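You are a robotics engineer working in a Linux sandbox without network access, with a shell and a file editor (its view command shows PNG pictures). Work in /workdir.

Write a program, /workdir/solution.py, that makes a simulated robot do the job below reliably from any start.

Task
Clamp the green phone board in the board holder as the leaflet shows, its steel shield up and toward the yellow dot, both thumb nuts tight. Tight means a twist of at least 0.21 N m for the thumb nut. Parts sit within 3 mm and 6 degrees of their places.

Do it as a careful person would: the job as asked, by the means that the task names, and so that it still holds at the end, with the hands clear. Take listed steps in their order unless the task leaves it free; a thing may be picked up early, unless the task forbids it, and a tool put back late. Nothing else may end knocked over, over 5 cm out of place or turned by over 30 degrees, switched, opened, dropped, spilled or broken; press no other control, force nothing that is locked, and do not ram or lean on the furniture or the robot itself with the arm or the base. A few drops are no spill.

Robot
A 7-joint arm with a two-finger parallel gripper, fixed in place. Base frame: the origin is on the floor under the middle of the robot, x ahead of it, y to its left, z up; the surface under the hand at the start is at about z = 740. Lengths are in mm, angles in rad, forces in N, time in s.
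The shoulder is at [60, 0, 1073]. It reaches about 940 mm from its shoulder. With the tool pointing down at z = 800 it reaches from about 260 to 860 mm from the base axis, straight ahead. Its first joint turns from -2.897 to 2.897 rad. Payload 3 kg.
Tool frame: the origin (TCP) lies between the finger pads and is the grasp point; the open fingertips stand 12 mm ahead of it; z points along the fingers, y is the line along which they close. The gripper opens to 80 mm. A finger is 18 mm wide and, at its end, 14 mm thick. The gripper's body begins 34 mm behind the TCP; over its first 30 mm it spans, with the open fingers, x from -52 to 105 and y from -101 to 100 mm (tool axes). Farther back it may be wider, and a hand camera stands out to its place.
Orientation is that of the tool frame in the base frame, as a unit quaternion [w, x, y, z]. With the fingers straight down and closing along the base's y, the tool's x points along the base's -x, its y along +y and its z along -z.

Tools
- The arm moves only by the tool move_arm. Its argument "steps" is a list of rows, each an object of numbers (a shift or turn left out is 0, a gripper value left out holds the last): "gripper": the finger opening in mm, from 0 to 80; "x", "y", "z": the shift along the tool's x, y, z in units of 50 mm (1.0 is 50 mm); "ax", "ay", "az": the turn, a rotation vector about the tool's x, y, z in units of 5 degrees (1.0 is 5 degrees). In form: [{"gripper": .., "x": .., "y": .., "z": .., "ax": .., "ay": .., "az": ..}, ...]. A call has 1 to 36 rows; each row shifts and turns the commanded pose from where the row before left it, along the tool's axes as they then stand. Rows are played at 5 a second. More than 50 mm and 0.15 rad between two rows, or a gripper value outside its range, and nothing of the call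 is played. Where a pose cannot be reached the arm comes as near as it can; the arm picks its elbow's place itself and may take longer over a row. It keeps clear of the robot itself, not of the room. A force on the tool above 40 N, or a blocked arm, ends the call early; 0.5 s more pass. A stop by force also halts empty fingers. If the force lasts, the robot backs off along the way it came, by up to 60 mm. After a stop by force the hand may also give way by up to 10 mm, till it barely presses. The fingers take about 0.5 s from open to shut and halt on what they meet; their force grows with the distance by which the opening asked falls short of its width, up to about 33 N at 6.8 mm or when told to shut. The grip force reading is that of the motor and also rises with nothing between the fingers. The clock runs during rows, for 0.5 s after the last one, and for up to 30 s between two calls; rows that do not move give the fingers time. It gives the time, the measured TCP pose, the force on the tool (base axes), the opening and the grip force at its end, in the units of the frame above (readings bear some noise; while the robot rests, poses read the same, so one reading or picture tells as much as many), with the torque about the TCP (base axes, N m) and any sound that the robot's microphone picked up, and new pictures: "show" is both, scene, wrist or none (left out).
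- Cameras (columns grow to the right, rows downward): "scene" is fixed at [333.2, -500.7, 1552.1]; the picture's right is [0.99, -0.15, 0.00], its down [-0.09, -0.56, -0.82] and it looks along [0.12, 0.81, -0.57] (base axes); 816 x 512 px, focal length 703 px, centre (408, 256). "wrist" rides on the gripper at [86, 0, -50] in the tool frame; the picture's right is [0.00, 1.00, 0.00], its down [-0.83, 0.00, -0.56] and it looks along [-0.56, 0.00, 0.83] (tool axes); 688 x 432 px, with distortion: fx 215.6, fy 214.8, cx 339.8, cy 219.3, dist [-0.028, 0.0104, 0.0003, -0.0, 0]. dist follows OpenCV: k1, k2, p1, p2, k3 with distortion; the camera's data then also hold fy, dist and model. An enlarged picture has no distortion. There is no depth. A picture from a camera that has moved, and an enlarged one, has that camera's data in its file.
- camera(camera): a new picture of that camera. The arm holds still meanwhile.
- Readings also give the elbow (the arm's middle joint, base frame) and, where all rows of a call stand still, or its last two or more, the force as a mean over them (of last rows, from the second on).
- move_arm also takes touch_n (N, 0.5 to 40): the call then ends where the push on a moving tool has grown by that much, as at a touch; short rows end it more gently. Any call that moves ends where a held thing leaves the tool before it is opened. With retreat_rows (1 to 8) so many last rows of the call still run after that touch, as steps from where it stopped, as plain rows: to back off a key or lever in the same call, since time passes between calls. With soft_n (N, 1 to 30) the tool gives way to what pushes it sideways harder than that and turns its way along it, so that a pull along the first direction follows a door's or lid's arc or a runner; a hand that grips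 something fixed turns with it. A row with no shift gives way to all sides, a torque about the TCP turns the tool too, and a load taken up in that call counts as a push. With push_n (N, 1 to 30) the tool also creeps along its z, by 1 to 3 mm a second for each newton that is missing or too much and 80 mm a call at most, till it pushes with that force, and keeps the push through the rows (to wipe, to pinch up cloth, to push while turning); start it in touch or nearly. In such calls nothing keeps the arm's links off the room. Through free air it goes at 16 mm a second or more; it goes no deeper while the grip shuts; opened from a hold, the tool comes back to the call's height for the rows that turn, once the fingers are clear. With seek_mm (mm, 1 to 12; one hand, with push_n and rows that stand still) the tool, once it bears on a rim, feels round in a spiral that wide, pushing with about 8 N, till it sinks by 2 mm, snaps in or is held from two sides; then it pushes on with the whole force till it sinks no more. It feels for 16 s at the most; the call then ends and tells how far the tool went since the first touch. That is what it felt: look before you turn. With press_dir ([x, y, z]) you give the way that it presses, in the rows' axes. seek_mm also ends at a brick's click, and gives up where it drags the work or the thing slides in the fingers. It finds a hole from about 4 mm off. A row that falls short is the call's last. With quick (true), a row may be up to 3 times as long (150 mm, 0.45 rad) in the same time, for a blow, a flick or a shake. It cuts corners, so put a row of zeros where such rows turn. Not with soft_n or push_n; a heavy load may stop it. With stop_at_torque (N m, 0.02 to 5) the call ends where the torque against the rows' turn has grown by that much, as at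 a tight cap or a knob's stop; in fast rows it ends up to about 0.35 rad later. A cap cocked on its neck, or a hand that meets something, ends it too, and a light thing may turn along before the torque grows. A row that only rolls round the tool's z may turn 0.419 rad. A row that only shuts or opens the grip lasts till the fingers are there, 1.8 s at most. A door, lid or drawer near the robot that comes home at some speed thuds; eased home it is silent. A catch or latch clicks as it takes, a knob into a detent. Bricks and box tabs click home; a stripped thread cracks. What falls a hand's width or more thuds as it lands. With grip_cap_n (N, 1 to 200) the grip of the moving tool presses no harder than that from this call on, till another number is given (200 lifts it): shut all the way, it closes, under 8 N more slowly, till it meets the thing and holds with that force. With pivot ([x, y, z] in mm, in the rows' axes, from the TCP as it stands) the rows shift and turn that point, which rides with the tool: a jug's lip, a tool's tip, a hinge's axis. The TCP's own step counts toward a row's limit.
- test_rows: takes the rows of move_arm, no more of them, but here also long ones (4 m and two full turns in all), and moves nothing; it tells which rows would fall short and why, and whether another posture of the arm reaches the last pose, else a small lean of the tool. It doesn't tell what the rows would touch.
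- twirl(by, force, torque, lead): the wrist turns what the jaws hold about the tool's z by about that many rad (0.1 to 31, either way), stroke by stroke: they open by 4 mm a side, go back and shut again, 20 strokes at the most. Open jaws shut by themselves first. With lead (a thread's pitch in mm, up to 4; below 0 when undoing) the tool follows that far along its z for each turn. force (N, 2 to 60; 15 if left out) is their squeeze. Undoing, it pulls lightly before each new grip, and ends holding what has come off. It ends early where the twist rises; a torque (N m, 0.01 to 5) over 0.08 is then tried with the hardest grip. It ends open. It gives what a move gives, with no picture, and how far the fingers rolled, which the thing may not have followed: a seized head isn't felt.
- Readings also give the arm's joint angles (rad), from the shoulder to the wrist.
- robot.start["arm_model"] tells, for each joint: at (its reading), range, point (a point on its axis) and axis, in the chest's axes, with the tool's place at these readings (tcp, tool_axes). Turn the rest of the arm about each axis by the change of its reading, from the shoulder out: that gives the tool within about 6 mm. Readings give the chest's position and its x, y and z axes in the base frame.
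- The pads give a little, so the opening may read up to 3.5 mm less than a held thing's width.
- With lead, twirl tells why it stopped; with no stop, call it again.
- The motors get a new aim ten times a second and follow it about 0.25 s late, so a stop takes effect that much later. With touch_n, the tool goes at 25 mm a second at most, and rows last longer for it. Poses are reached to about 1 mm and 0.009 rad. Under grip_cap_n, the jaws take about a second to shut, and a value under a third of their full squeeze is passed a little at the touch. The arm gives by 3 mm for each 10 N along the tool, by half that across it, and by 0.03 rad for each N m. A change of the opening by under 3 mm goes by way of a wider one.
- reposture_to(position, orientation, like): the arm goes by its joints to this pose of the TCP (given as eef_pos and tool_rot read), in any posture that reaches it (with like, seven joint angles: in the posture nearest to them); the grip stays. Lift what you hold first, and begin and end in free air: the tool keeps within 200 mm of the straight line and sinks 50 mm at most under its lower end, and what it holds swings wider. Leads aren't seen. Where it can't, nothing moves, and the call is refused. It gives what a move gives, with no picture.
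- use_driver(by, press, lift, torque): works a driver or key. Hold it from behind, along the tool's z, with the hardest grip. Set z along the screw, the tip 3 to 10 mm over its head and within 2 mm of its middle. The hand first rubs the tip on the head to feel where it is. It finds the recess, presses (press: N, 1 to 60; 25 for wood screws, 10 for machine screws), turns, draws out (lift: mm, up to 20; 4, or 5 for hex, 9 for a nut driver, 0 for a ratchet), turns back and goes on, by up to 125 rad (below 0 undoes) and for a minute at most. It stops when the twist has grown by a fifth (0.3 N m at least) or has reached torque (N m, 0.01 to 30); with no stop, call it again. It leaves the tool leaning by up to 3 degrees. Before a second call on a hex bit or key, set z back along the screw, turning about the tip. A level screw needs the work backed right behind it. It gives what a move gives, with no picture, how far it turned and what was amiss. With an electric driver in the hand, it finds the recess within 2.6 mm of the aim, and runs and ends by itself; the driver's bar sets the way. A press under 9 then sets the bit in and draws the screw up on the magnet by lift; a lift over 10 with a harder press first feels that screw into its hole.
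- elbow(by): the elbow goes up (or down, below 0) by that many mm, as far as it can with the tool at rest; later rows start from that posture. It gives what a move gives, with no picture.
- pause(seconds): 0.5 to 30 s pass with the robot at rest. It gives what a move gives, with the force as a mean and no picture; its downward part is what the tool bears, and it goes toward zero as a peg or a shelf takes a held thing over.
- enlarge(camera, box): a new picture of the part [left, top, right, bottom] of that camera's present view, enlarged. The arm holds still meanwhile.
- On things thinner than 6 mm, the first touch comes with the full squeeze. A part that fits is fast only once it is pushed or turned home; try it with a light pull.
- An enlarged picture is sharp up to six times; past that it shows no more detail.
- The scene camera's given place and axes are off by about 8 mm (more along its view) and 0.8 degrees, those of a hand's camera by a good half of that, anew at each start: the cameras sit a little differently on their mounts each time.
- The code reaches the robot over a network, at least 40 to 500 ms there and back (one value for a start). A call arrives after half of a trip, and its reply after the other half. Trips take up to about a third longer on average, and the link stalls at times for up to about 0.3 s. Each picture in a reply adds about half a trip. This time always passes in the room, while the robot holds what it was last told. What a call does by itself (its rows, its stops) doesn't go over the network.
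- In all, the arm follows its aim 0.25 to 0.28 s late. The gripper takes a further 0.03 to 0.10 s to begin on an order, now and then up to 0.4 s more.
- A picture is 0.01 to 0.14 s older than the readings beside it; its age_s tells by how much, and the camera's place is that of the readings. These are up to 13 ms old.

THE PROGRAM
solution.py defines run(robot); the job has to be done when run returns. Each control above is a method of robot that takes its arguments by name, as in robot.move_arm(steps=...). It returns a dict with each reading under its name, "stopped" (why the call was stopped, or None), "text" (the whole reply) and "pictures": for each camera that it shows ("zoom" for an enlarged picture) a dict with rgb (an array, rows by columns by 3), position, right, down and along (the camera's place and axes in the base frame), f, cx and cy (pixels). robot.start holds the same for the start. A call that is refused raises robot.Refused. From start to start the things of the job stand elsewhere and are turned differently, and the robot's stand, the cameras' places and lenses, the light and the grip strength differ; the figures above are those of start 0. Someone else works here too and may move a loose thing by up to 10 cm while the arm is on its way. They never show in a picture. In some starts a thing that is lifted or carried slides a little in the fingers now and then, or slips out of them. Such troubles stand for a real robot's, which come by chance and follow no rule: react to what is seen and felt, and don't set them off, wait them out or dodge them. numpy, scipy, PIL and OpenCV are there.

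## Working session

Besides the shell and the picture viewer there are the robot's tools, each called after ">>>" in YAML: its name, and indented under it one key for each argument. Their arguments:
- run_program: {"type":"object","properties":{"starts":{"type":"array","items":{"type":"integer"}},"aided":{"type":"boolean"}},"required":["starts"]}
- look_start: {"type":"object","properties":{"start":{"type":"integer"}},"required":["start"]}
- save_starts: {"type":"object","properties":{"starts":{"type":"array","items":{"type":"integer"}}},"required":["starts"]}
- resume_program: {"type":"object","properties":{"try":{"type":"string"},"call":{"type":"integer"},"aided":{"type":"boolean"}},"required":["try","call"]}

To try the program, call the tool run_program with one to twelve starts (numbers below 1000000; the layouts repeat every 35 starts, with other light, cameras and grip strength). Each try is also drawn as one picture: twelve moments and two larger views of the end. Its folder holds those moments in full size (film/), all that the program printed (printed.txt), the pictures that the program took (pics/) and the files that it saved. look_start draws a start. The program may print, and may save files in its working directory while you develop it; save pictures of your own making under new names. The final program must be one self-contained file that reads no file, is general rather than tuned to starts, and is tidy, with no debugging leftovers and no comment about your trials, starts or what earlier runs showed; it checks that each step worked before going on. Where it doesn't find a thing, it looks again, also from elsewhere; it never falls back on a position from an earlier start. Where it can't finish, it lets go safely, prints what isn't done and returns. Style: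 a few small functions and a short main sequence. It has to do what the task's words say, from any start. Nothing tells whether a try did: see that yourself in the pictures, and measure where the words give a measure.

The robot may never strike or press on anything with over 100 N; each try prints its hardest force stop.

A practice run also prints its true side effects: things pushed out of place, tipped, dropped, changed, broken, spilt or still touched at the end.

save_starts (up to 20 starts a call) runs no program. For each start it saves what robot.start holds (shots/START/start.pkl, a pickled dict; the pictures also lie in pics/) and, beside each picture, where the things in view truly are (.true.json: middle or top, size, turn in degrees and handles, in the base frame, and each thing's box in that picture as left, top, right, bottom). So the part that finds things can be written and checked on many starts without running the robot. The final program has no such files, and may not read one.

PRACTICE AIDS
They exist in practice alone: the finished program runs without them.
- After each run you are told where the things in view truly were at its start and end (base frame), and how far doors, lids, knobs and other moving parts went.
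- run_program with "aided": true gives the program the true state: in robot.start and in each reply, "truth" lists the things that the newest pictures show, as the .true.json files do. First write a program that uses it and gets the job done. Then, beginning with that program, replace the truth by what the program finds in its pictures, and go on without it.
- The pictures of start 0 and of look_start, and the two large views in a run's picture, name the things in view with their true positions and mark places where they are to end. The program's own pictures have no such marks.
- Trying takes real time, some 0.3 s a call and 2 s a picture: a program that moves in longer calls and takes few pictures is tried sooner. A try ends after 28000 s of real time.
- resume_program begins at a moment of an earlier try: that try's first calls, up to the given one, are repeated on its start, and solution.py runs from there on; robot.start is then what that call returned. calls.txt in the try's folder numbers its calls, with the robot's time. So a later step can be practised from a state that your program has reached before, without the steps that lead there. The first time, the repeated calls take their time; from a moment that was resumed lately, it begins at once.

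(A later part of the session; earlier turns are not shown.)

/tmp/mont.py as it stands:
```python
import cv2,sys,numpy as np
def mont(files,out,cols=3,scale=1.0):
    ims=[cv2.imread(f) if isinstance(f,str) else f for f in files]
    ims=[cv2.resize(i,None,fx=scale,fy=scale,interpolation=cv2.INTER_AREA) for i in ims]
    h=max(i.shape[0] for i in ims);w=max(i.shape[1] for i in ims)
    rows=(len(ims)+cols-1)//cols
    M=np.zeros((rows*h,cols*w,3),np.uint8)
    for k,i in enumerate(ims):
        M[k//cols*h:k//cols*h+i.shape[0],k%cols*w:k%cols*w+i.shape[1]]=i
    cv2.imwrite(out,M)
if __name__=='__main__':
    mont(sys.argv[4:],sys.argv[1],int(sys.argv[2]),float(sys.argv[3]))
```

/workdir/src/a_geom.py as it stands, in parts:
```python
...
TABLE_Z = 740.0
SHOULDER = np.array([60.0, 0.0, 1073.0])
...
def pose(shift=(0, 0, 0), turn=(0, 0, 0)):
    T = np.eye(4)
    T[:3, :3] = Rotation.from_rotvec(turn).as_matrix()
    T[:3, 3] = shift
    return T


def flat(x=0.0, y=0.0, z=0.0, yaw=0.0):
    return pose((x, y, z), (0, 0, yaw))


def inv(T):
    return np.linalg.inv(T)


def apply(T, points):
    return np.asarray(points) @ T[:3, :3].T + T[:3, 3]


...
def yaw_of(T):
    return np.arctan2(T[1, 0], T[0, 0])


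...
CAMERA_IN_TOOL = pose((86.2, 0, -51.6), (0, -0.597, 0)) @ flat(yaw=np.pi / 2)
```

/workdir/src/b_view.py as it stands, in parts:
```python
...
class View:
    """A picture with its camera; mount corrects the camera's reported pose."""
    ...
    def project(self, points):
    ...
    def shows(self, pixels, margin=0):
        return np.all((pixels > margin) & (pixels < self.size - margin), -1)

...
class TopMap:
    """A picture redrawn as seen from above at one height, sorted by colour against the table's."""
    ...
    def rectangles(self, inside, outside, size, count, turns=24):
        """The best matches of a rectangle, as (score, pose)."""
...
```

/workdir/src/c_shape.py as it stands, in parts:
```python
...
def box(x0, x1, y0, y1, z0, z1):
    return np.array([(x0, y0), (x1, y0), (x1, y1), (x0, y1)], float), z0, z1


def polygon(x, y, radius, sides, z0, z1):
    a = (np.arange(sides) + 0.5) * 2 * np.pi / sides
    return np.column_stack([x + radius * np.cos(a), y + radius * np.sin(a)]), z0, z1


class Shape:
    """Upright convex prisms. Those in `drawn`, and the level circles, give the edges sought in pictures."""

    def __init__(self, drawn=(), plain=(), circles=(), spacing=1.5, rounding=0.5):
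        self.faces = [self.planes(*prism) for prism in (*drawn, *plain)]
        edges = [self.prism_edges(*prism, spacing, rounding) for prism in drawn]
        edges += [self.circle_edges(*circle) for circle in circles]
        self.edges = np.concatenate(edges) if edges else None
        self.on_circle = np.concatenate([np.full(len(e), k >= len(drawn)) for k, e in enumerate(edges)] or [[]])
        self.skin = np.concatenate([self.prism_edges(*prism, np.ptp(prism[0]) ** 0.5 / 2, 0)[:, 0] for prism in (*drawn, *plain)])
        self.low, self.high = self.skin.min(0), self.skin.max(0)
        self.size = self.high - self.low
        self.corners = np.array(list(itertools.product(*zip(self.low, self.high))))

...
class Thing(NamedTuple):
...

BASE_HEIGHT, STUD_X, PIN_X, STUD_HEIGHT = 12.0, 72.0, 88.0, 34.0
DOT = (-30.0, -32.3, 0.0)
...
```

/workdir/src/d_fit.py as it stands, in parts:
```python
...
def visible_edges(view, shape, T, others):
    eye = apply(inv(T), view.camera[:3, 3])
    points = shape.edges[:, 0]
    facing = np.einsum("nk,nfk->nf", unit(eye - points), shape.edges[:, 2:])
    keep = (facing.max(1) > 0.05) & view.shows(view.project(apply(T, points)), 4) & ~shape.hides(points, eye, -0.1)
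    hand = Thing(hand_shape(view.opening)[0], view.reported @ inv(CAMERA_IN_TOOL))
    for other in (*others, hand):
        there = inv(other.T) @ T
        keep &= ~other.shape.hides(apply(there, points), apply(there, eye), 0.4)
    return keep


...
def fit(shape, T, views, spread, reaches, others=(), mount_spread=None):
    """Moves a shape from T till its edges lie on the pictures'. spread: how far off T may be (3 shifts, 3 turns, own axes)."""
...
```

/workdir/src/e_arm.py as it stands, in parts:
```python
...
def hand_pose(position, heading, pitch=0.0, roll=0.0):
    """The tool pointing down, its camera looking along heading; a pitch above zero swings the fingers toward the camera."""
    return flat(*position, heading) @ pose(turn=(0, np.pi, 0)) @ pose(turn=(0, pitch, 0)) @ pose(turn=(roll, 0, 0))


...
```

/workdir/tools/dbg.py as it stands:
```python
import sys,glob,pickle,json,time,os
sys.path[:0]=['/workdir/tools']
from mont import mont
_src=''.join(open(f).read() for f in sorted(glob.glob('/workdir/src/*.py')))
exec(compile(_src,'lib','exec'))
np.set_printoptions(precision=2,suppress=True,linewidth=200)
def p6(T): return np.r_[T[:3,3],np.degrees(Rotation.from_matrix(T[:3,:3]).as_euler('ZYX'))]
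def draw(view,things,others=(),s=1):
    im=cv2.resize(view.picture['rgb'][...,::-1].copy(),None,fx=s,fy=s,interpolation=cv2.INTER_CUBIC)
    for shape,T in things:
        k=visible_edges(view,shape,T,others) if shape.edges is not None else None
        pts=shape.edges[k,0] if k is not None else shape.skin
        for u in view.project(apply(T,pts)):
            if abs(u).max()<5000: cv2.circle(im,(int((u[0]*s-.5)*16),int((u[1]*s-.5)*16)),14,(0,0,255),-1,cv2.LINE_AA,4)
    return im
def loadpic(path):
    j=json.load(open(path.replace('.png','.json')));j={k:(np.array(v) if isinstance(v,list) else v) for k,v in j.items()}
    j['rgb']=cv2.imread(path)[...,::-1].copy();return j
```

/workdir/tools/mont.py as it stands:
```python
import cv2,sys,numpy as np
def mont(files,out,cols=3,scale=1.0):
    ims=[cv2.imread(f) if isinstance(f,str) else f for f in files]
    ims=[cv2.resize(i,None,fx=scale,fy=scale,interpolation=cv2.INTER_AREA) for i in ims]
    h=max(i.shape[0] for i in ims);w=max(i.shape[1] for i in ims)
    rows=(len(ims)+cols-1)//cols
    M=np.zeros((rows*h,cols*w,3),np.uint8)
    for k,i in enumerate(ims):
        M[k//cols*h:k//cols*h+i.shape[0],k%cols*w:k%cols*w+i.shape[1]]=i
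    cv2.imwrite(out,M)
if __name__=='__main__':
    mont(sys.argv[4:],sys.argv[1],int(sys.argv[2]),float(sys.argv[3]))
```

View /workdir/view/a.png

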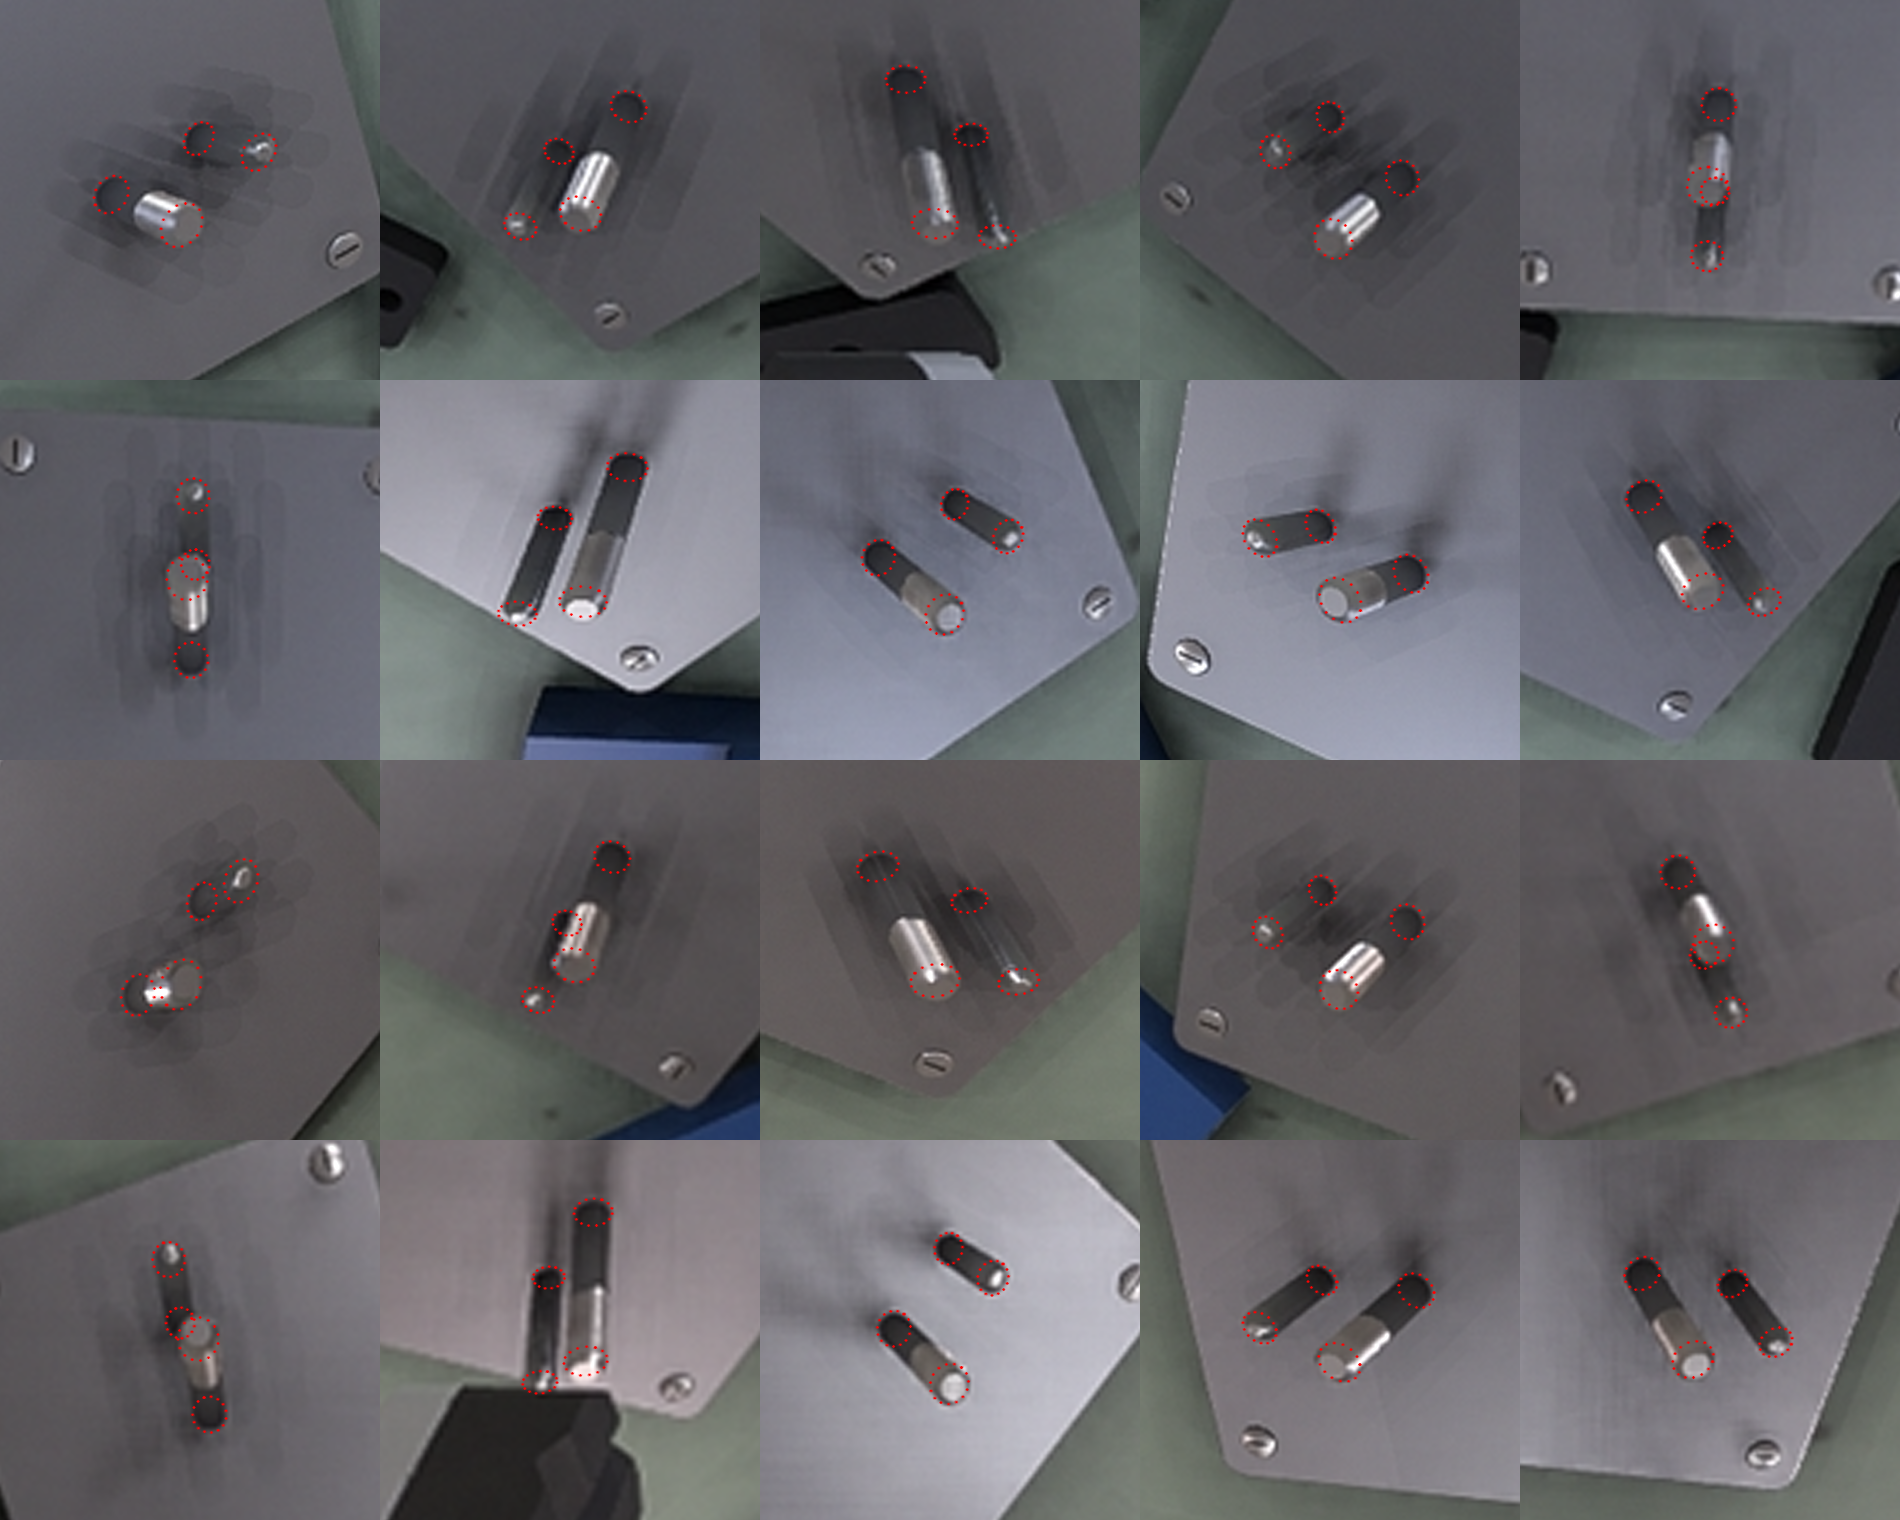

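```bash
cd /workdir; python - <<'E'
s=open('src/c_shape.py').read()
i=s.index('BASE_HEIGHT, STUD_X')
s=s[:i]+'''BASE_Z, STUD_X, PIN_X, STUD_HEIGHT = TABLE_Z + 12, 72.0, 88.0, 35.0
DOT = (-30.1, -32.5, 0.0)
BASE = Shape([box(-111.8, 111.8, -39.85, 39.85, -12, -0.2)],
             [polygon(side * x, 0, r, 6, 0, h) for side in (-1, 1) for x, r, h in ((STUD_X, 3.3, STUD_HEIGHT), (PIN_X, 2.8, 24))],
             [(*DOT, 4.9)] + [(x, y, 0.3, 2.7) for x in (-104.3, 104.3) for y in (-32, 32)], spacing=3, rounding=4, bevelled=True)
BLOCK = Shape([box(-14.5, 25, -28.9, 28.9, 0, 13.6), box(-25, -14.5, -28.9, 28.9, 0, 12.1)],
              [box(x0, x1, *sorted((side * y, side * 28.9)), 12, 18) for side in (-1, 1) for x0, x1, y in ((-25, -14.5, 25.5), (-14.5, -10, 15))],
              [(2, 0, 13.6, 3.35), (18, 0, 13.6, 2.85)])
BOARD = Shape([box(-55, 55, -25, 25, 0, 1.6), box(-41, -9, -20, 20, 1.6, 4.1), box(-0.5, 14.5, -2, 13, 1.6, 2.8),
               box(24, 38, 6, 19, 1.6, 6), box(22, 40, -20, -4, 1.6, 3.6)], spacing=2.5)
BAR = Shape([box(-23.9, 23.9, -11.9, 11.9, 0, 8)], [], [(2, 0, 8, 3.35), (18, 0, 8, 2.85)], rounding=3)
NUT = Shape([polygon(0, 0, 14, 12, 5, 13.9)], [polygon(0, 0, 6, 6, 0, 5)], [(0, 0, 14, 3.35)], rounding=0.9)


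'''
s=s.replace("spacing=1.5, rounding=0.5):\n        self.faces = [","spacing=1.5, rounding=0.5, bevelled=False):\n        self.bevelled = bevelled\n        self.faces = [")
open('src/c_shape.py','w').write(s)
s=open('src/d_fit.py').read()
s=s.replace("    hand = Thing(","    if shape.bevelled:\n        keep &= shape.on_circle | ((facing[:, 0] < 0.05) & (points[:, 2] > shape.low[2]))\n    hand = Thing(")
open('src/d_fit.py','w').write(s)
E
cat > /tmp/v.py <<'E'
exec(open('/workdir/tools/dbg.py').read())
st=pickle.load(open('/workdir/tools/bundle2.pkl','rb'))
ims=[]
for s in st:
    m,it=st[s];T=it[0][1]
    D=pickle.load(open(f'/workdir/runs/006_start{s}/log.pkl','rb'))
    v=View([l for l in D['log'] if l['tag']=='zoom green phone board'][0]['pic'],m)
    v0=View(D['log'][0]['pic'],m)
    x,y=np.meshgrid(np.arange(-120,120,.5),np.arange(-50,-230,-.5))
    P=apply(T,np.stack([x,y,0*x-9],-1))
    im=[]
    for u in (v0,v):
        px=u.project(P);a=(px-.5).astype(np.float32)
        im.append((cv2.remap(u.picture['rgb'][...,::-1].copy(),a[...,0],a[...,1],cv2.INTER_CUBIC),u.shows(px)))
    o=np.where(im[1][1][...,None],im[1][0],im[0][0]);o=(255*(o/255.)**.6).astype(np.uint8)
    for k in range(0,480,40): o[::4,k]=(0,0,255)
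    for k in range(20,360,40): o[k,::4]=(0,0,255)
    ims.append(o)
mont(ims,'/workdir/view/a.png',4,1.0)
E
python /tmp/v.py
```

```text
(no output)
```

View /workdir/view/a.png

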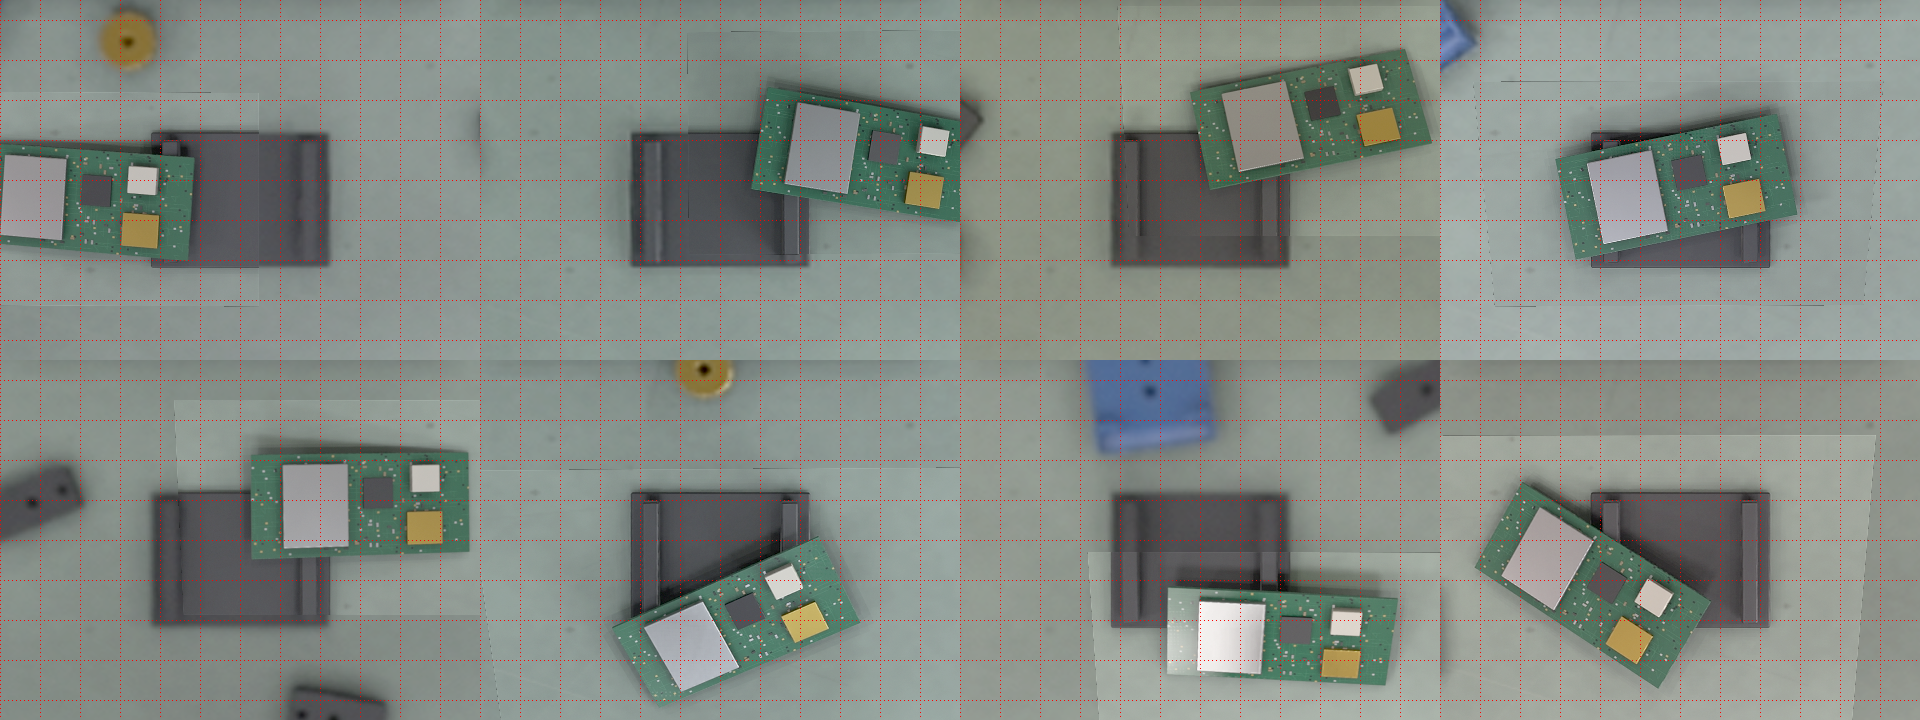

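```bash
cd /workdir; cat > /tmp/v.py <<'E'
exec(open('/workdir/tools/dbg.py').read())
from collections import Counter
for s in range(20):
    st=pickle.load(open(f'/workdir/shots/{s}/start.pkl','rb'))
    m=TopMap(View(st['pictures']['scene']),SHOULDER,950,750,4)
    sc,B=m.rectangles(m.masks['grey'],m.masks['table'],(222,80),1,36)[0]
    if (B[:2,3]-SHOULDER[:2])@B[:2,1]<0: B=B@flat(yaw=np.pi)
    th={}
    for f in glob.glob(f'/workdir/shots/{s}/pics/*.true.json'):
        for t in json.load(open(f))['things']: th[(t['name'],tuple(t.get('centre',t.get('top',()))))]=t
    out=[]
    for t in th.values():
        if 'centre' not in t: out.append(str(t));continue
        p=apply(inv(B),t['centre'])
        out.append(f"{t['name'].split()[-1]}({p[0]:.0f},{p[1]:.0f},{(t['yaw']-np.degrees(yaw_of(B))+180)%360-180:.0f}|r{np.hypot(t['centre'][0]-60,t['centre'][1]):.0f}"+(f"|t{t['tilt']},z{t['foot_top_z']}" if t['tilt'] or t['foot_top_z'][0]!=740 else '')+')')
    print(s,round(sc,2),p6(B)[:4],' '.join(sorted(out)))
E
python /tmp/v.py
```

```text
0 0.74 [402. 530. 750.  45.] bar(-197,-136,40|r419) bar(200,-206,-51|r820) block(-105,103,-55|r563) block(138,-122,3|r755) board(-1,-147,6|r615|t0,z[752.0, 758.0]) leaflet(-5,268,-2|r731) nut(46,-63,76|r666) nut(79,78,-62|r727)
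1 0.82 [534. 506. 750. -45.] bar(-176,37,59|r757) bar(125,-111,-175|r591) block(-170,-49,-24|r672) block(227,4,-73|r726) board(-98,-145,-4|r561|t7,z[740.0, 760.0]) nut(-74,-67,26|r633) nut(107,17,88|r715)
2 0.88 [610. 522. 750. -45.] bar(168,-201,-2|r588) bar(88,-166,115|r602) block(-99,75,102|r837) block(222,-47,-2|r751) board(-15,-177,-3|r581|t0,z[752.0, 758.0]) nut(-17,-71,73|r687) nut(151,-34,-141|r744)
3 0.89 [590. 382. 750. -45.] bar(146,-33,145|r661) bar(153,-144,-160|r564) block(-115,83,48|r728) block(301,-22,32|r743) board(-26,-146,7|r505|t0,z[752.0, 758.0]) nut(-227,-170,150|r490) nut(46,103,-80|r762)
4 0.9 [510. 466. 750. -45.] bar(-200,-213,116|r484) bar(62,82,-58|r732) block(-134,-130,100|r538) block(277,-151,83|r563) board(92,-170,8|r485|t7,z[740.0, 761.0]) nut(-62,74,2|r726) nut(197,-136,-154|r544)
5 0.86 [466. 566. 750. -45.] bar(-122,-110,110|r623) bar(199,-151,60|r543) block(-69,115,177|r823) block(216,-21,-69|r675) board(93,-117,-10|r570|t7,z[740.0, 761.0]) nut(-131,13,-13|r742) nut(-213,-67,-114|r701)
6 0.92 [642. 410. 750. -45.] bar(-152,-114,12|r588) bar(127,-90,-31|r660) block(-118,93,120|r794) block(171,30,-100|r788) board(8,-128,-19|r588|t0,z[752.0, 758.0]) nut(-192,21,-152|r725) nut(240,-30,-141|r762)
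7 0.8 [494. 542. 750. -45.] bar(-148,-113,-130|r619) bar(199,66,-153|r767) block(-161,51,144|r778) block(173,-139,-176|r559) board(38,-100,12|r591|t15,z[740.0, 764.0]) nut(-148,-173,-69|r564) nut(38,65,-80|r756)
8 0.81 [534. 426. 750. -45.] bar(-112,40,-54|r681) bar(-202,-58,-56|r602) block(171,83,-56|r748) block(247,-145,157|r566) board(91,-151,7|r501|t8,z[740.0, 762.0]) nut(-127,-125,167|r520) nut(35,-48,-11|r592)
9 0.93 [526. 586. 750. -45.] bar(-102,95,-31|r859) bar(158,-190,-180|r558) block(-188,-21,133|r772) block(245,-141,-4|r623) board(3,-143,6|r607|t0,z[752.0, 758.0]) nut(-139,-193,-111|r595) nut(80,-70,26|r674)
10 0.9 [734. 298. 750. -90.] bar(-127,60,75|r848) bar(145,-3,112|r688) block(-141,-62,126|r753) block(192,114,-25|r795) board(-4,-136,12|r617|t0,z[752.0, 758.0]) nut(176,-97,135|r590) nut(18,95,-95|r818)
11 0.92 [506. 450. 750. -45.] bar(-34,126,17|r760) bar(-67,-62,-138|r576) block(-172,66,-156|r721) block(257,94,18|r771) board(-54,-139,3|r498|t8,z[740.0, 762.0]) nut(-170,-60,-51|r599) nut(-195,-132,-57|r540)
12 0.89 [370. 606. 750. -45.] bar(-169,-71,-167|r689) bar(281,-172,-160|r481) block(-19,100,108|r782) block(186,84,9|r732) board(25,-161,12|r520|t0,z[752.0, 758.0]) nut(-77,-159,-14|r566) nut(4,-68,-49|r615)
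13 0.94 [586. 558. 750. -45.] bar(-124,-141,22|r643) bar(29,-248,170|r518) block(-214,49,-17|r849) block(226,-106,-15|r691) board(41,-140,1|r627|t9,z[740.0, 763.0]) nut(-197,-190,171|r617) nut(132,-1,-8|r773)
14 0.92 [634. 434. 750. -45.] bar(136,-120,15|r638) bar(149,-207,20|r563) block(-159,-25,61|r691) block(173,-13,95|r750) board(1,-148,5|r573|t0,z[752.0, 758.0]) nut(-119,-205,-94|r508) nut(0,-83,48|r637)
15 0.98 [198. 638. 750.   0.] bar(-196,-138,-44|r503) bar(148,-35,92|r667) block(-201,55,-128|r696) block(222,-166,162|r594) board(-54,-108,-19|r537|t9,z[740.0, 763.0]) nut(-159,-200,57|r439) nut(18,115,-2|r769)
16 0.82 [578. 562. 750. -45.] bar(-4,90,-158|r854) bar(274,-22,59|r780) block(-187,-21,-137|r774) block(166,-12,40|r764) board(-4,-196,25|r569|t15,z[740.0, 770.0]) nut(-19,-71,59|r694) nut(194,-83,-168|r700)
17 0.85 [498. 566. 750. -45.] bar(1,-77,-89|r639) bar(141,-1,-84|r711) block(-120,-87,-171|r657) block(250,-64,-148|r665) board(23,-183,1|r531|t9,z[743.0, 765.0]) nut(-199,-177,-173|r607) nut(91,123,113|r833)
18 0.68 [534. 510. 750. -45.] bar(-31,61,178|r759) bar(93,-65,30|r634) block(-40,-67,98|r632) block(211,36,-157|r755) board(22,-186,-3|r510|t22,z[740.0, 764.0]) nut(-172,-33,-135|r691) nut(-173,-174,49|r558)
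19 0.88 [538. 526. 750. -45.] bar(-143,-199,-88|r540) bar(243,10,-41|r750) block(-194,-108,58|r644) block(127,47,-115|r763) board(-52,-173,-31|r544|t10,z[740.0, 767.0]) nut(-216,48,21|r798) nut(226,-191,164|r554)
```

```bash
cd /workdir; cat > /tmp/t1.py <<'E'
exec(open('/workdir/tools/dbg.py').read())
st=pickle.load(open('/workdir/tools/bundle2.pkl','rb'))
kinds={'jaw block':(BLOCK,'blue',(0,1,2,3)),'clamp bar':(BAR,'black',(0,2)),'green phone board':(BOARD,'green',(0,2)),'thumb nut':(NUT,'brass',(0,.11,.22))}
ims=[]
for s in st:
    m,it=st[s];B=it[0][1]
    D=pickle.load(open(f'/workdir/runs/006_start{s}/log.pkl','rb'))
    v0=View(D['log'][0]['pic'],m)
    t0=time.time()
    top=TopMap(v0,apply(B,(0,-40,0)),420,750,2)
    im=np.zeros(top.light.shape+(3,),np.uint8)
    for n,c in (('table',(90,120,90)),('grey',(200,200,200)),('blue',(255,80,0)),('brass',(0,200,255)),('green',(0,255,0)),('black',(120,0,120))): im[top.masks[n]>0]=c
    ims.append(im[::-1])
    print(s)
    for name,(shape,col,turns) in kinds.items():
        mask=top.masks[col]
        c=top.rectangles(mask,1-mask,shape.size[:2]*(.9 if shape is NUT else 1),4,1 if shape is NUT else 24)
        tr=[t for t in D['truth2'] if t['name']==name]
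        print('  ',name,[(round(float(sc),2),round(min(np.linalg.norm(T[:2,3]-t['centre'][:2]) for t in tr))) for sc,T in c])
    print(time.time()-t0)
mont(ims,'/workdir/view/a.png',4,1.15)
E
python /tmp/t1.py
```

```text
1
   jaw block [(0.99, 0), (0.98, 1), (0.21, 45), (0.2, 46)]
   clamp bar [(1.0, 4), (0.99, 2), (0.62, 246), (0.62, 190)]
   green phone board [(0.34, 3), (0.27, 47), (0.16, 43), (0.15, 45)]
   thumb nut [(0.86, 428), (0.85, 2), (0.81, 1), (0.5, 94)]
1.7996978759765625
5
   jaw block [(1.0, 1), (0.96, 1), (0.23, 44), (0.2, 46)]
   clamp bar [(0.99, 2), (0.97, 4), (0.68, 184), (0.67, 213)]
   green phone board [(0.42, 1), (0.29, 44), (0.2, 47), (0.16, 45)]
   thumb nut [(0.88, 1), (0.88, 1), (0.8, 388), (0.44, 399)]
1.7577555179595947
7
   jaw block [(0.98, 1), (0.98, 1), (0.18, 45), (0.18, 45)]
   clamp bar [(1.0, 4), (1.0, 3), (0.73, 170), (0.66, 111)]
   green phone board [(0.24, 3), (0.15, 48), (0.12, 47), (0.11, 45)]
   thumb nut [(0.86, 1), (0.85, 1), (0.79, 375), (0.49, 178)]
1.685326337814331
10
   jaw block [(0.99, 1), (0.95, 2), (0.24, 44), (0.21, 48)]
   clamp bar [(1.0, 4), (0.98, 3), (0.68, 207), (0.6, 357)]
   green phone board [(0.45, 0), (0.34, 45), (0.21, 45), (0.17, 46)]
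   thumb nut [(0.91, 1), (0.88, 1), (0.48, 152), (0.41, 228)]
1.6972296237945557
13
   jaw block [(0.99, 1), (0.99, 3), (0.18, 43), (0.18, 45)]
   clamp bar [(0.99, 4), (0.96, 6), (0.76, 83), (0.74, 69)]
   green phone board [(0.3, 1), (0.21, 47), (0.15, 44), (0.15, 47)]
   thumb nut [(0.88, 2), (0.88, 433), (0.84, 1), (0.48, 165)]
1.58060884475708
16
   jaw block [(0.99, 1), (0.99, 0), (0.22, 44), (0.19, 47)]
   clamp bar [(1.0, 3), (0.99, 6), (0.69, 250), (0.67, 236)]
   green phone board [(0.37, 2), (0.29, 46), (0.16, 45), (0.15, 47)]
   thumb nut [(0.86, 2), (0.82, 1), (0.81, 459), (0.46, 136)]
1.3119750022888184
18
   jaw block [(0.99, 1), (0.98, 3), (0.18, 46), (0.17, 44)]
   clamp bar [(0.98, 2), (0.97, 3), (0.72, 107), (0.68, 168)]
   green phone board [(0.25, 31), (0.15, 26), (0.15, 37), (0.12, 39)]
   thumb nut [(0.88, 0), (0.86, 422), (0.83, 1), (0.41, 227)]
1.311060905456543
19
   jaw block [(0.98, 1), (0.98, 1), (0.2, 45), (0.2, 45)]
   clamp bar [(1.0, 4), (1.0, 3), (0.81, 121), (0.71, 141)]
   green phone board [(0.35, 2), (0.27, 47), (0.16, 43), (0.15, 47)]
   thumb nut [(0.88, 0), (0.87, 0), (0.6, 272), (0.5, 262)]
1.2893738746643066
```

View /workdir/view/a.png

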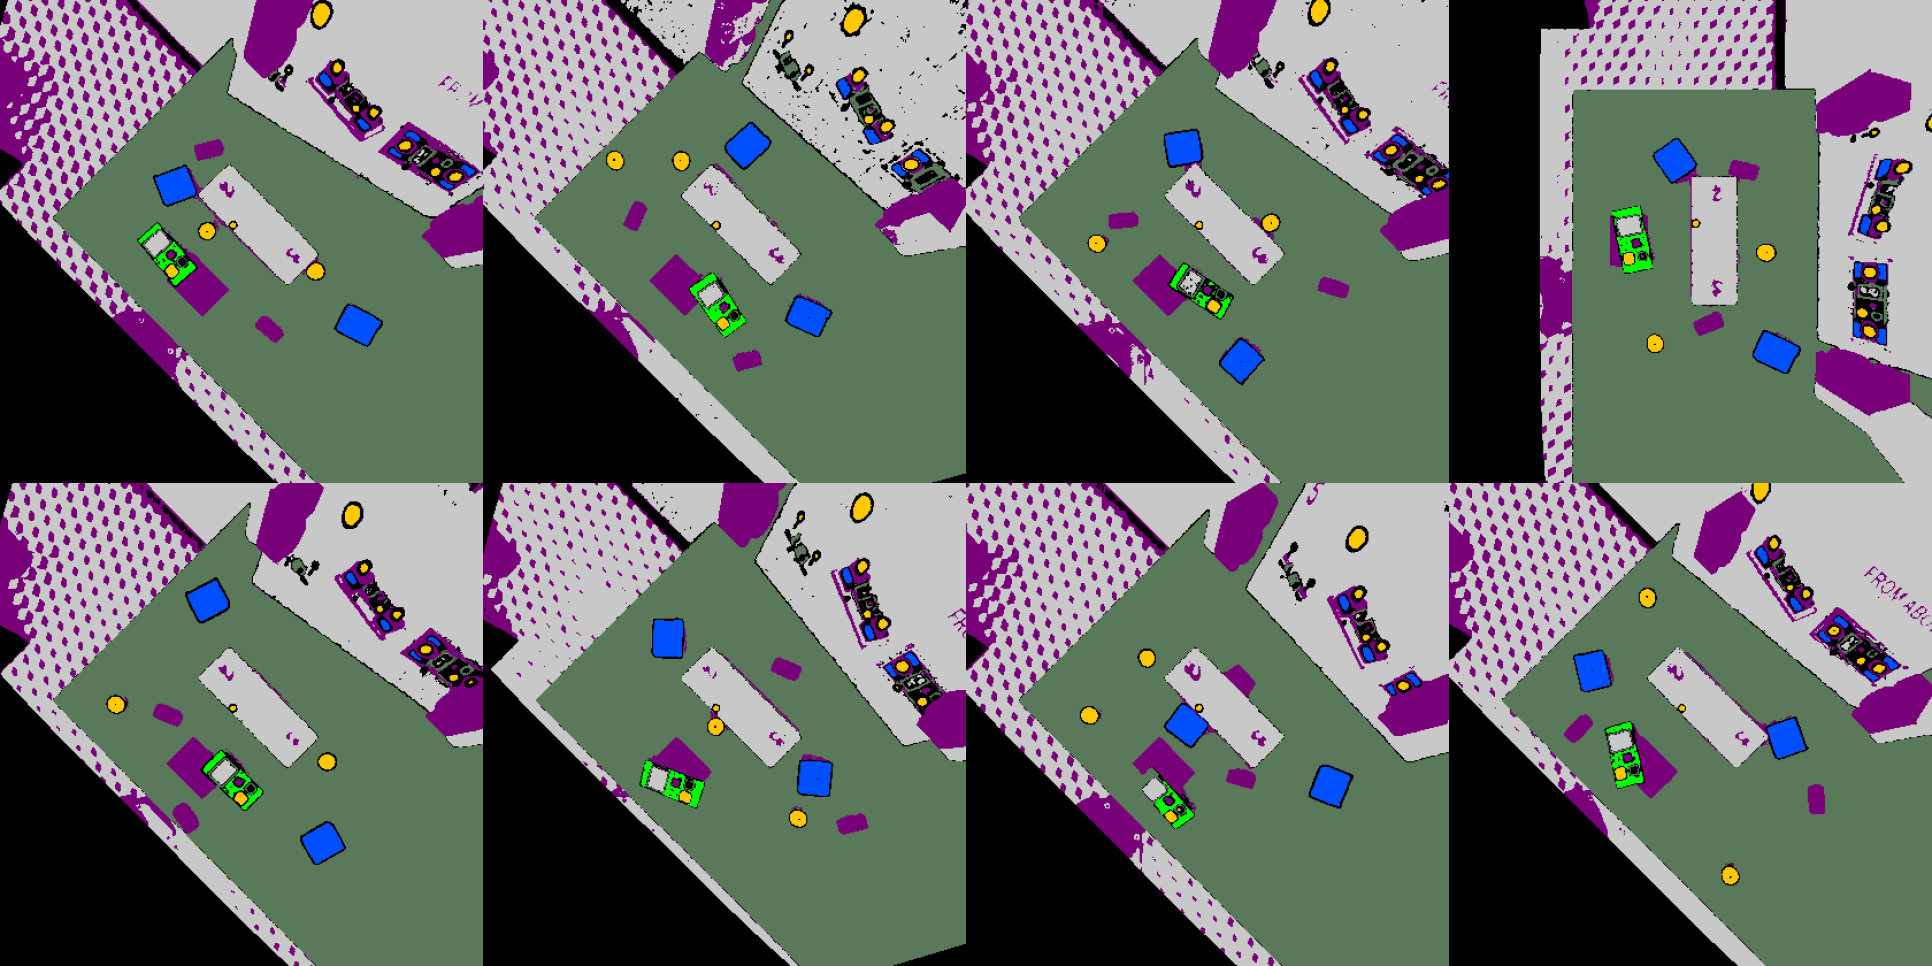

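```bash
cd /workdir; python - <<'E'
s=open('src/c_shape.py').read()
s=s.replace("DOT = (-30.1, -32.5, 0.0)\n","").replace("[(*DOT, 4.9)] + [(x, y, 0.3","[(x, y, 0.3")
open('src/c_shape.py','w').write(s)
E
cat > /tmp/t2.py <<'E'
exec(open('/workdir/tools/dbg.py').read())
st=pickle.load(open('/workdir/tools/bundle2.pkl','rb'))
rng=np.random.default_rng(1)
for s in st:
  m,it=st[s];Bt=it[0][1]
  D=pickle.load(open(f'/workdir/runs/006_start{s}/log.pkl','rb'))
  for trial in range(5):
    E=m@inv(pose(rng.normal(size=3)*[3,3,9],rng.normal(size=3)*.009)) if trial else np.eye(4)
    def mk(pic,mount):
        v=View(pic,mount); v.reported=v.reported@E; return v
    log=D['log'];B=D['B']
    top=TopMap(mk(log[0]['pic'],np.eye(4)),B[:3,3],200,BASE_Z,2)
    sc,T=top.rectangles(top.masks['grey'],1-top.masks['grey'],BASE.size[:2],1,60)[0]
    if T[:2,0]@B[:2,0]<0: T=T@flat(yaw=np.pi)
    vs=[];mount=np.eye(4)
    for l in log:
        if l['tag'] in('base0','cal'):
            vs.append(mk(l['pic'],mount))
            f=fit(BASE,flat(*T[:2,3],BASE_Z,yaw_of(T)),vs,(8,8,.01,1e-5,1e-5,.03),(12,6,3,1.5,1.2),mount_spread=(3,3,9,.009,.009,.009))
            T,mount=f.T,f.mount
    # prediction error of a stud tip in the camera at hover
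    errs=[]
    for h in range(4):
        tip=(72,0,35);P=hand_pose(apply(Bt,tip)+[0,0,10],h*np.pi/2)@CAMERA_IN_TOOL
        e=apply(inv(P@E@mount)@T,tip)-apply(inv(P@m)@Bt,tip); errs.append(CAMERA_IN_TOOL[:3,:3]@e)
    print(s,trial,round(f.outline,2),round(f.circles,2),p6(inv(Bt)@T),p6(inv(m)@E@mount),np.mean(errs,0),np.abs(errs).max(0))
E
python /tmp/t2.py
```

```text
1 0 0.9 0.74 [-0.06  0.02  0.    0.08 -0.    0.  ] [ 0.1   0.4   0.05 -0.09  0.01  0.07] [ 0.29 -0.17  0.08] [0.42 0.3  0.08]
1 1 0.9 0.74 [-0.06  0.03  0.    0.07 -0.    0.  ] [ 0.09  0.39  0.06 -0.08  0.01  0.07] [ 0.29 -0.15  0.07] [0.41 0.27 0.07]
1 2 0.9 0.75 [-0.06  0.02  0.    0.07 -0.    0.  ] [ 0.1   0.39  0.05 -0.09  0.01  0.07] [ 0.29 -0.17  0.08] [0.42 0.29 0.08]
1 3 0.9 0.75 [-0.06  0.02  0.    0.08 -0.    0.  ] [ 0.1   0.4   0.05 -0.09  0.    0.07] [ 0.29 -0.17  0.08] [0.42 0.3  0.08]
1 4 0.9 0.75 [-0.06  0.02  0.    0.08 -0.    0.  ] [ 0.1   0.4   0.05 -0.09  0.01  0.07] [ 0.29 -0.17  0.08] [0.42 0.3  0.08]
5 0 0.93 0.77 [-0.04  0.    0.   -0.02  0.    0.  ] [-0.13  0.04  0.19  0.01  0.03  0.01] [ 0.12  0.09 -0.15] [0.16 0.13 0.15]
5 1 0.93 0.77 [-0.03  0.    0.   -0.02  0.    0.  ] [-0.12  0.04  0.19  0.01  0.02  0.01] [ 0.12  0.09 -0.16] [0.16 0.13 0.16]
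5 2 0.93 0.77 [-0.04  0.    0.   -0.02  0.    0.  ] [-0.12  0.03  0.19  0.01  0.02  0.01] [ 0.12  0.09 -0.16] [0.16 0.13 0.16]
5 3 0.93 0.77 [-0.04  0.    0.   -0.02  0.    0.  ] [-0.12  0.04  0.19  0.01  0.02  0.01] [ 0.12  0.09 -0.16] [0.16 0.13 0.16]
5 4 0.93 0.77 [-0.04  0.    0.   -0.02  0.    0.  ] [-0.12  0.04  0.19  0.01  0.02  0.01] [ 0.12  0.09 -0.16] [0.16 0.13 0.16]
7 0 0.91 0.74 [ 0.    0.06  0.   -0.02 -0.    0.  ] [-0.16  0.08  0.12  0.    0.03  0.01] [ 0.11  0.12 -0.08] [0.14 0.15 0.08]
7 1 0.9 0.75 [ 0.    0.06  0.   -0.01 -0.    0.  ] [-0.16  0.08  0.11  0.    0.03  0.01] [ 0.11  0.11 -0.07] [0.14 0.14 0.07]
7 2 0.91 0.75 [ 0.    0.06  0.   -0.01 -0.    0.  ] [-0.17  0.07  0.12  0.    0.03  0.01] [ 0.11  0.12 -0.08] [0.14 0.15 0.08]
7 3 0.9 0.75 [ 0.    0.06  0.   -0.01 -0.    0.  ] [-0.17  0.07  0.11  0.    0.03  0.01] [ 0.11  0.12 -0.07] [0.14 0.15 0.07]
7 4 0.9 0.75 [ 0.    0.06  0.   -0.01 -0.    0.  ] [-0.17  0.07  0.11  0.    0.03  0.01] [ 0.11  0.12 -0.07] [0.14 0.15 0.08]
10 0 0.94 0.77 [-0.07  0.01  0.    0.08  0.    0.  ] [ 0.05  0.52  0.07 -0.09  0.02  0.1 ] [ 0.37 -0.14  0.08] [0.49 0.26 0.08]
10 1 0.94 0.78 [-0.07  0.01  0.    0.09  0.    0.  ] [ 0.06  0.52  0.07 -0.1   0.02  0.1 ] [ 0.37 -0.15  0.08] [0.5  0.28 0.08]
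10 2 0.94 0.77 [-0.07  0.01  0.    0.09  0.    0.  ] [ 0.05  0.52  0.07 -0.09  0.02  0.1 ] [ 0.37 -0.14  0.08] [0.49 0.26 0.08]
10 3 0.94 0.78 [-0.07  0.01  0.    0.09  0.    0.  ] [ 0.06  0.52  0.07 -0.1   0.02  0.1 ] [ 0.37 -0.15  0.08] [0.5  0.27 0.08]
10 4 0.94 0.78 [-0.07  0.01  0.    0.09  0.    0.  ] [ 0.05  0.52  0.07 -0.09  0.02  0.1 ] [ 0.37 -0.14  0.08] [0.49 0.27 0.08]
13 0 0.88 0.69 [-0.02  0.16  0.   -0.04  0.    0.  ] [-0.04 -0.1   0.01  0.04  0.   -0.02] [-0.06  0.07 -0.04] [0.15 0.16 0.04]
13 1 0.89 0.7 [-0.01  0.16  0.   -0.04  0.    0.  ] [-0.04 -0.1   0.01  0.04  0.   -0.02] [-0.07  0.06 -0.04] [0.16 0.15 0.04]
13 2 0.88 0.69 [-0.02  0.16  0.   -0.04  0.    0.  ] [-0.04 -0.1   0.01  0.04  0.   -0.02] [-0.06  0.06 -0.04] [0.15 0.15 0.04]
13 3 0.89 0.7 [-0.01  0.16  0.   -0.04  0.    0.  ] [-0.04 -0.1   0.01  0.04  0.   -0.02] [-0.06  0.07 -0.04] [0.15 0.15 0.04]
13 4 0.89 0.7 [-0.01  0.16  0.   -0.04  0.    0.  ] [-0.04 -0.1   0.    0.04  0.   -0.02] [-0.07  0.06 -0.03] [0.16 0.15 0.04]
16 0 0.94 0.79 [-0.05  0.13  0.   -0.04  0.    0.  ] [-0.47  0.09  0.1   0.05  0.08  0.01] [ 0.12  0.38 -0.05] [0.21 0.47 0.05]
16 1 0.94 0.79 [-0.03  0.12  0.   -0.03  0.    0.  ] [-0.41  0.09  0.04  0.04  0.07  0.01] [ 0.09  0.34 -0.  ] [0.17 0.41 0.  ]
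16 2 0.94 0.8 [-0.03  0.11  0.   -0.03  0.    0.  ] [-0.43  0.1   0.05  0.04  0.07  0.01] [ 0.09  0.35 -0.01] [0.17 0.42 0.01]
16 3 0.94 0.8 [-0.03  0.12  0.   -0.03  0.    0.  ] [-0.43  0.1   0.05  0.04  0.08  0.01] [ 0.1   0.35 -0.01] [0.18 0.43 0.01]
16 4 0.94 0.79 [-0.03  0.12  0.   -0.03  0.    0.  ] [-0.43  0.1   0.05  0.04  0.08  0.01] [ 0.1   0.34 -0.01] [0.18 0.42 0.01]
18 0 0.87 0.69 [-0.07  0.01  0.    0.04  0.    0.  ] [-0.02  0.5   0.03 -0.05  0.02  0.09] [ 0.33 -0.05  0.11] [0.42 0.14 0.11]
18 1 0.87 0.69 [-0.07  0.01  0.    0.05  0.    0.  ] [-0.01  0.5   0.02 -0.06  0.02  0.09] [ 0.33 -0.06  0.12] [0.42 0.16 0.12]
18 2 0.87 0.69 [-0.07  0.01  0.    0.04  0.    0.  ] [-0.02  0.49  0.03 -0.05  0.02  0.09] [ 0.33 -0.05  0.11] [0.42 0.15 0.11]
18 3 0.87 0.69 [-0.07  0.01  0.    0.04  0.    0.  ] [-0.02  0.49  0.03 -0.05  0.02  0.09] [ 0.33 -0.06  0.11] [0.42 0.15 0.11]
18 4 0.87 0.69 [-0.07  0.01  0.    0.05  0.    0.  ] [-0.    0.5   0.01 -0.06  0.02  0.09] [ 0.32 -0.07  0.13] [0.42 0.17 0.13]
19 0 0.94 0.76 [-0.01  0.1   0.    0.02  0.    0.  ] [ 0.02  0.14  0.02 -0.02  0.    0.02] [ 0.1  -0.04  0.03] [0.19 0.13 0.03]
19 1 0.94 0.76 [-0.01  0.09  0.    0.02  0.    0.  ] [ 0.02  0.14  0.02 -0.02  0.    0.02] [ 0.1  -0.04  0.03] [0.19 0.13 0.03]
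19 2 0.94 0.76 [-0.01  0.09  0.    0.02  0.    0.  ] [ 0.02  0.14  0.02 -0.03  0.    0.02] [ 0.1  -0.04  0.03] [0.19 0.14 0.03]
19 3 0.94 0.76 [-0.01  0.1   0.    0.01  0.    0.  ] [ 0.01  0.14  0.02 -0.02  0.    0.02] [ 0.1  -0.04  0.03] [0.19 0.13 0.03]
19 4 0.94 0.76 [-0.01  0.09  0.    0.02  0.    0.  ] [ 0.02  0.14  0.02 -0.02  0.    0.02] [ 0.1  -0.04  0.03] [0.19 0.13 0.03]
```

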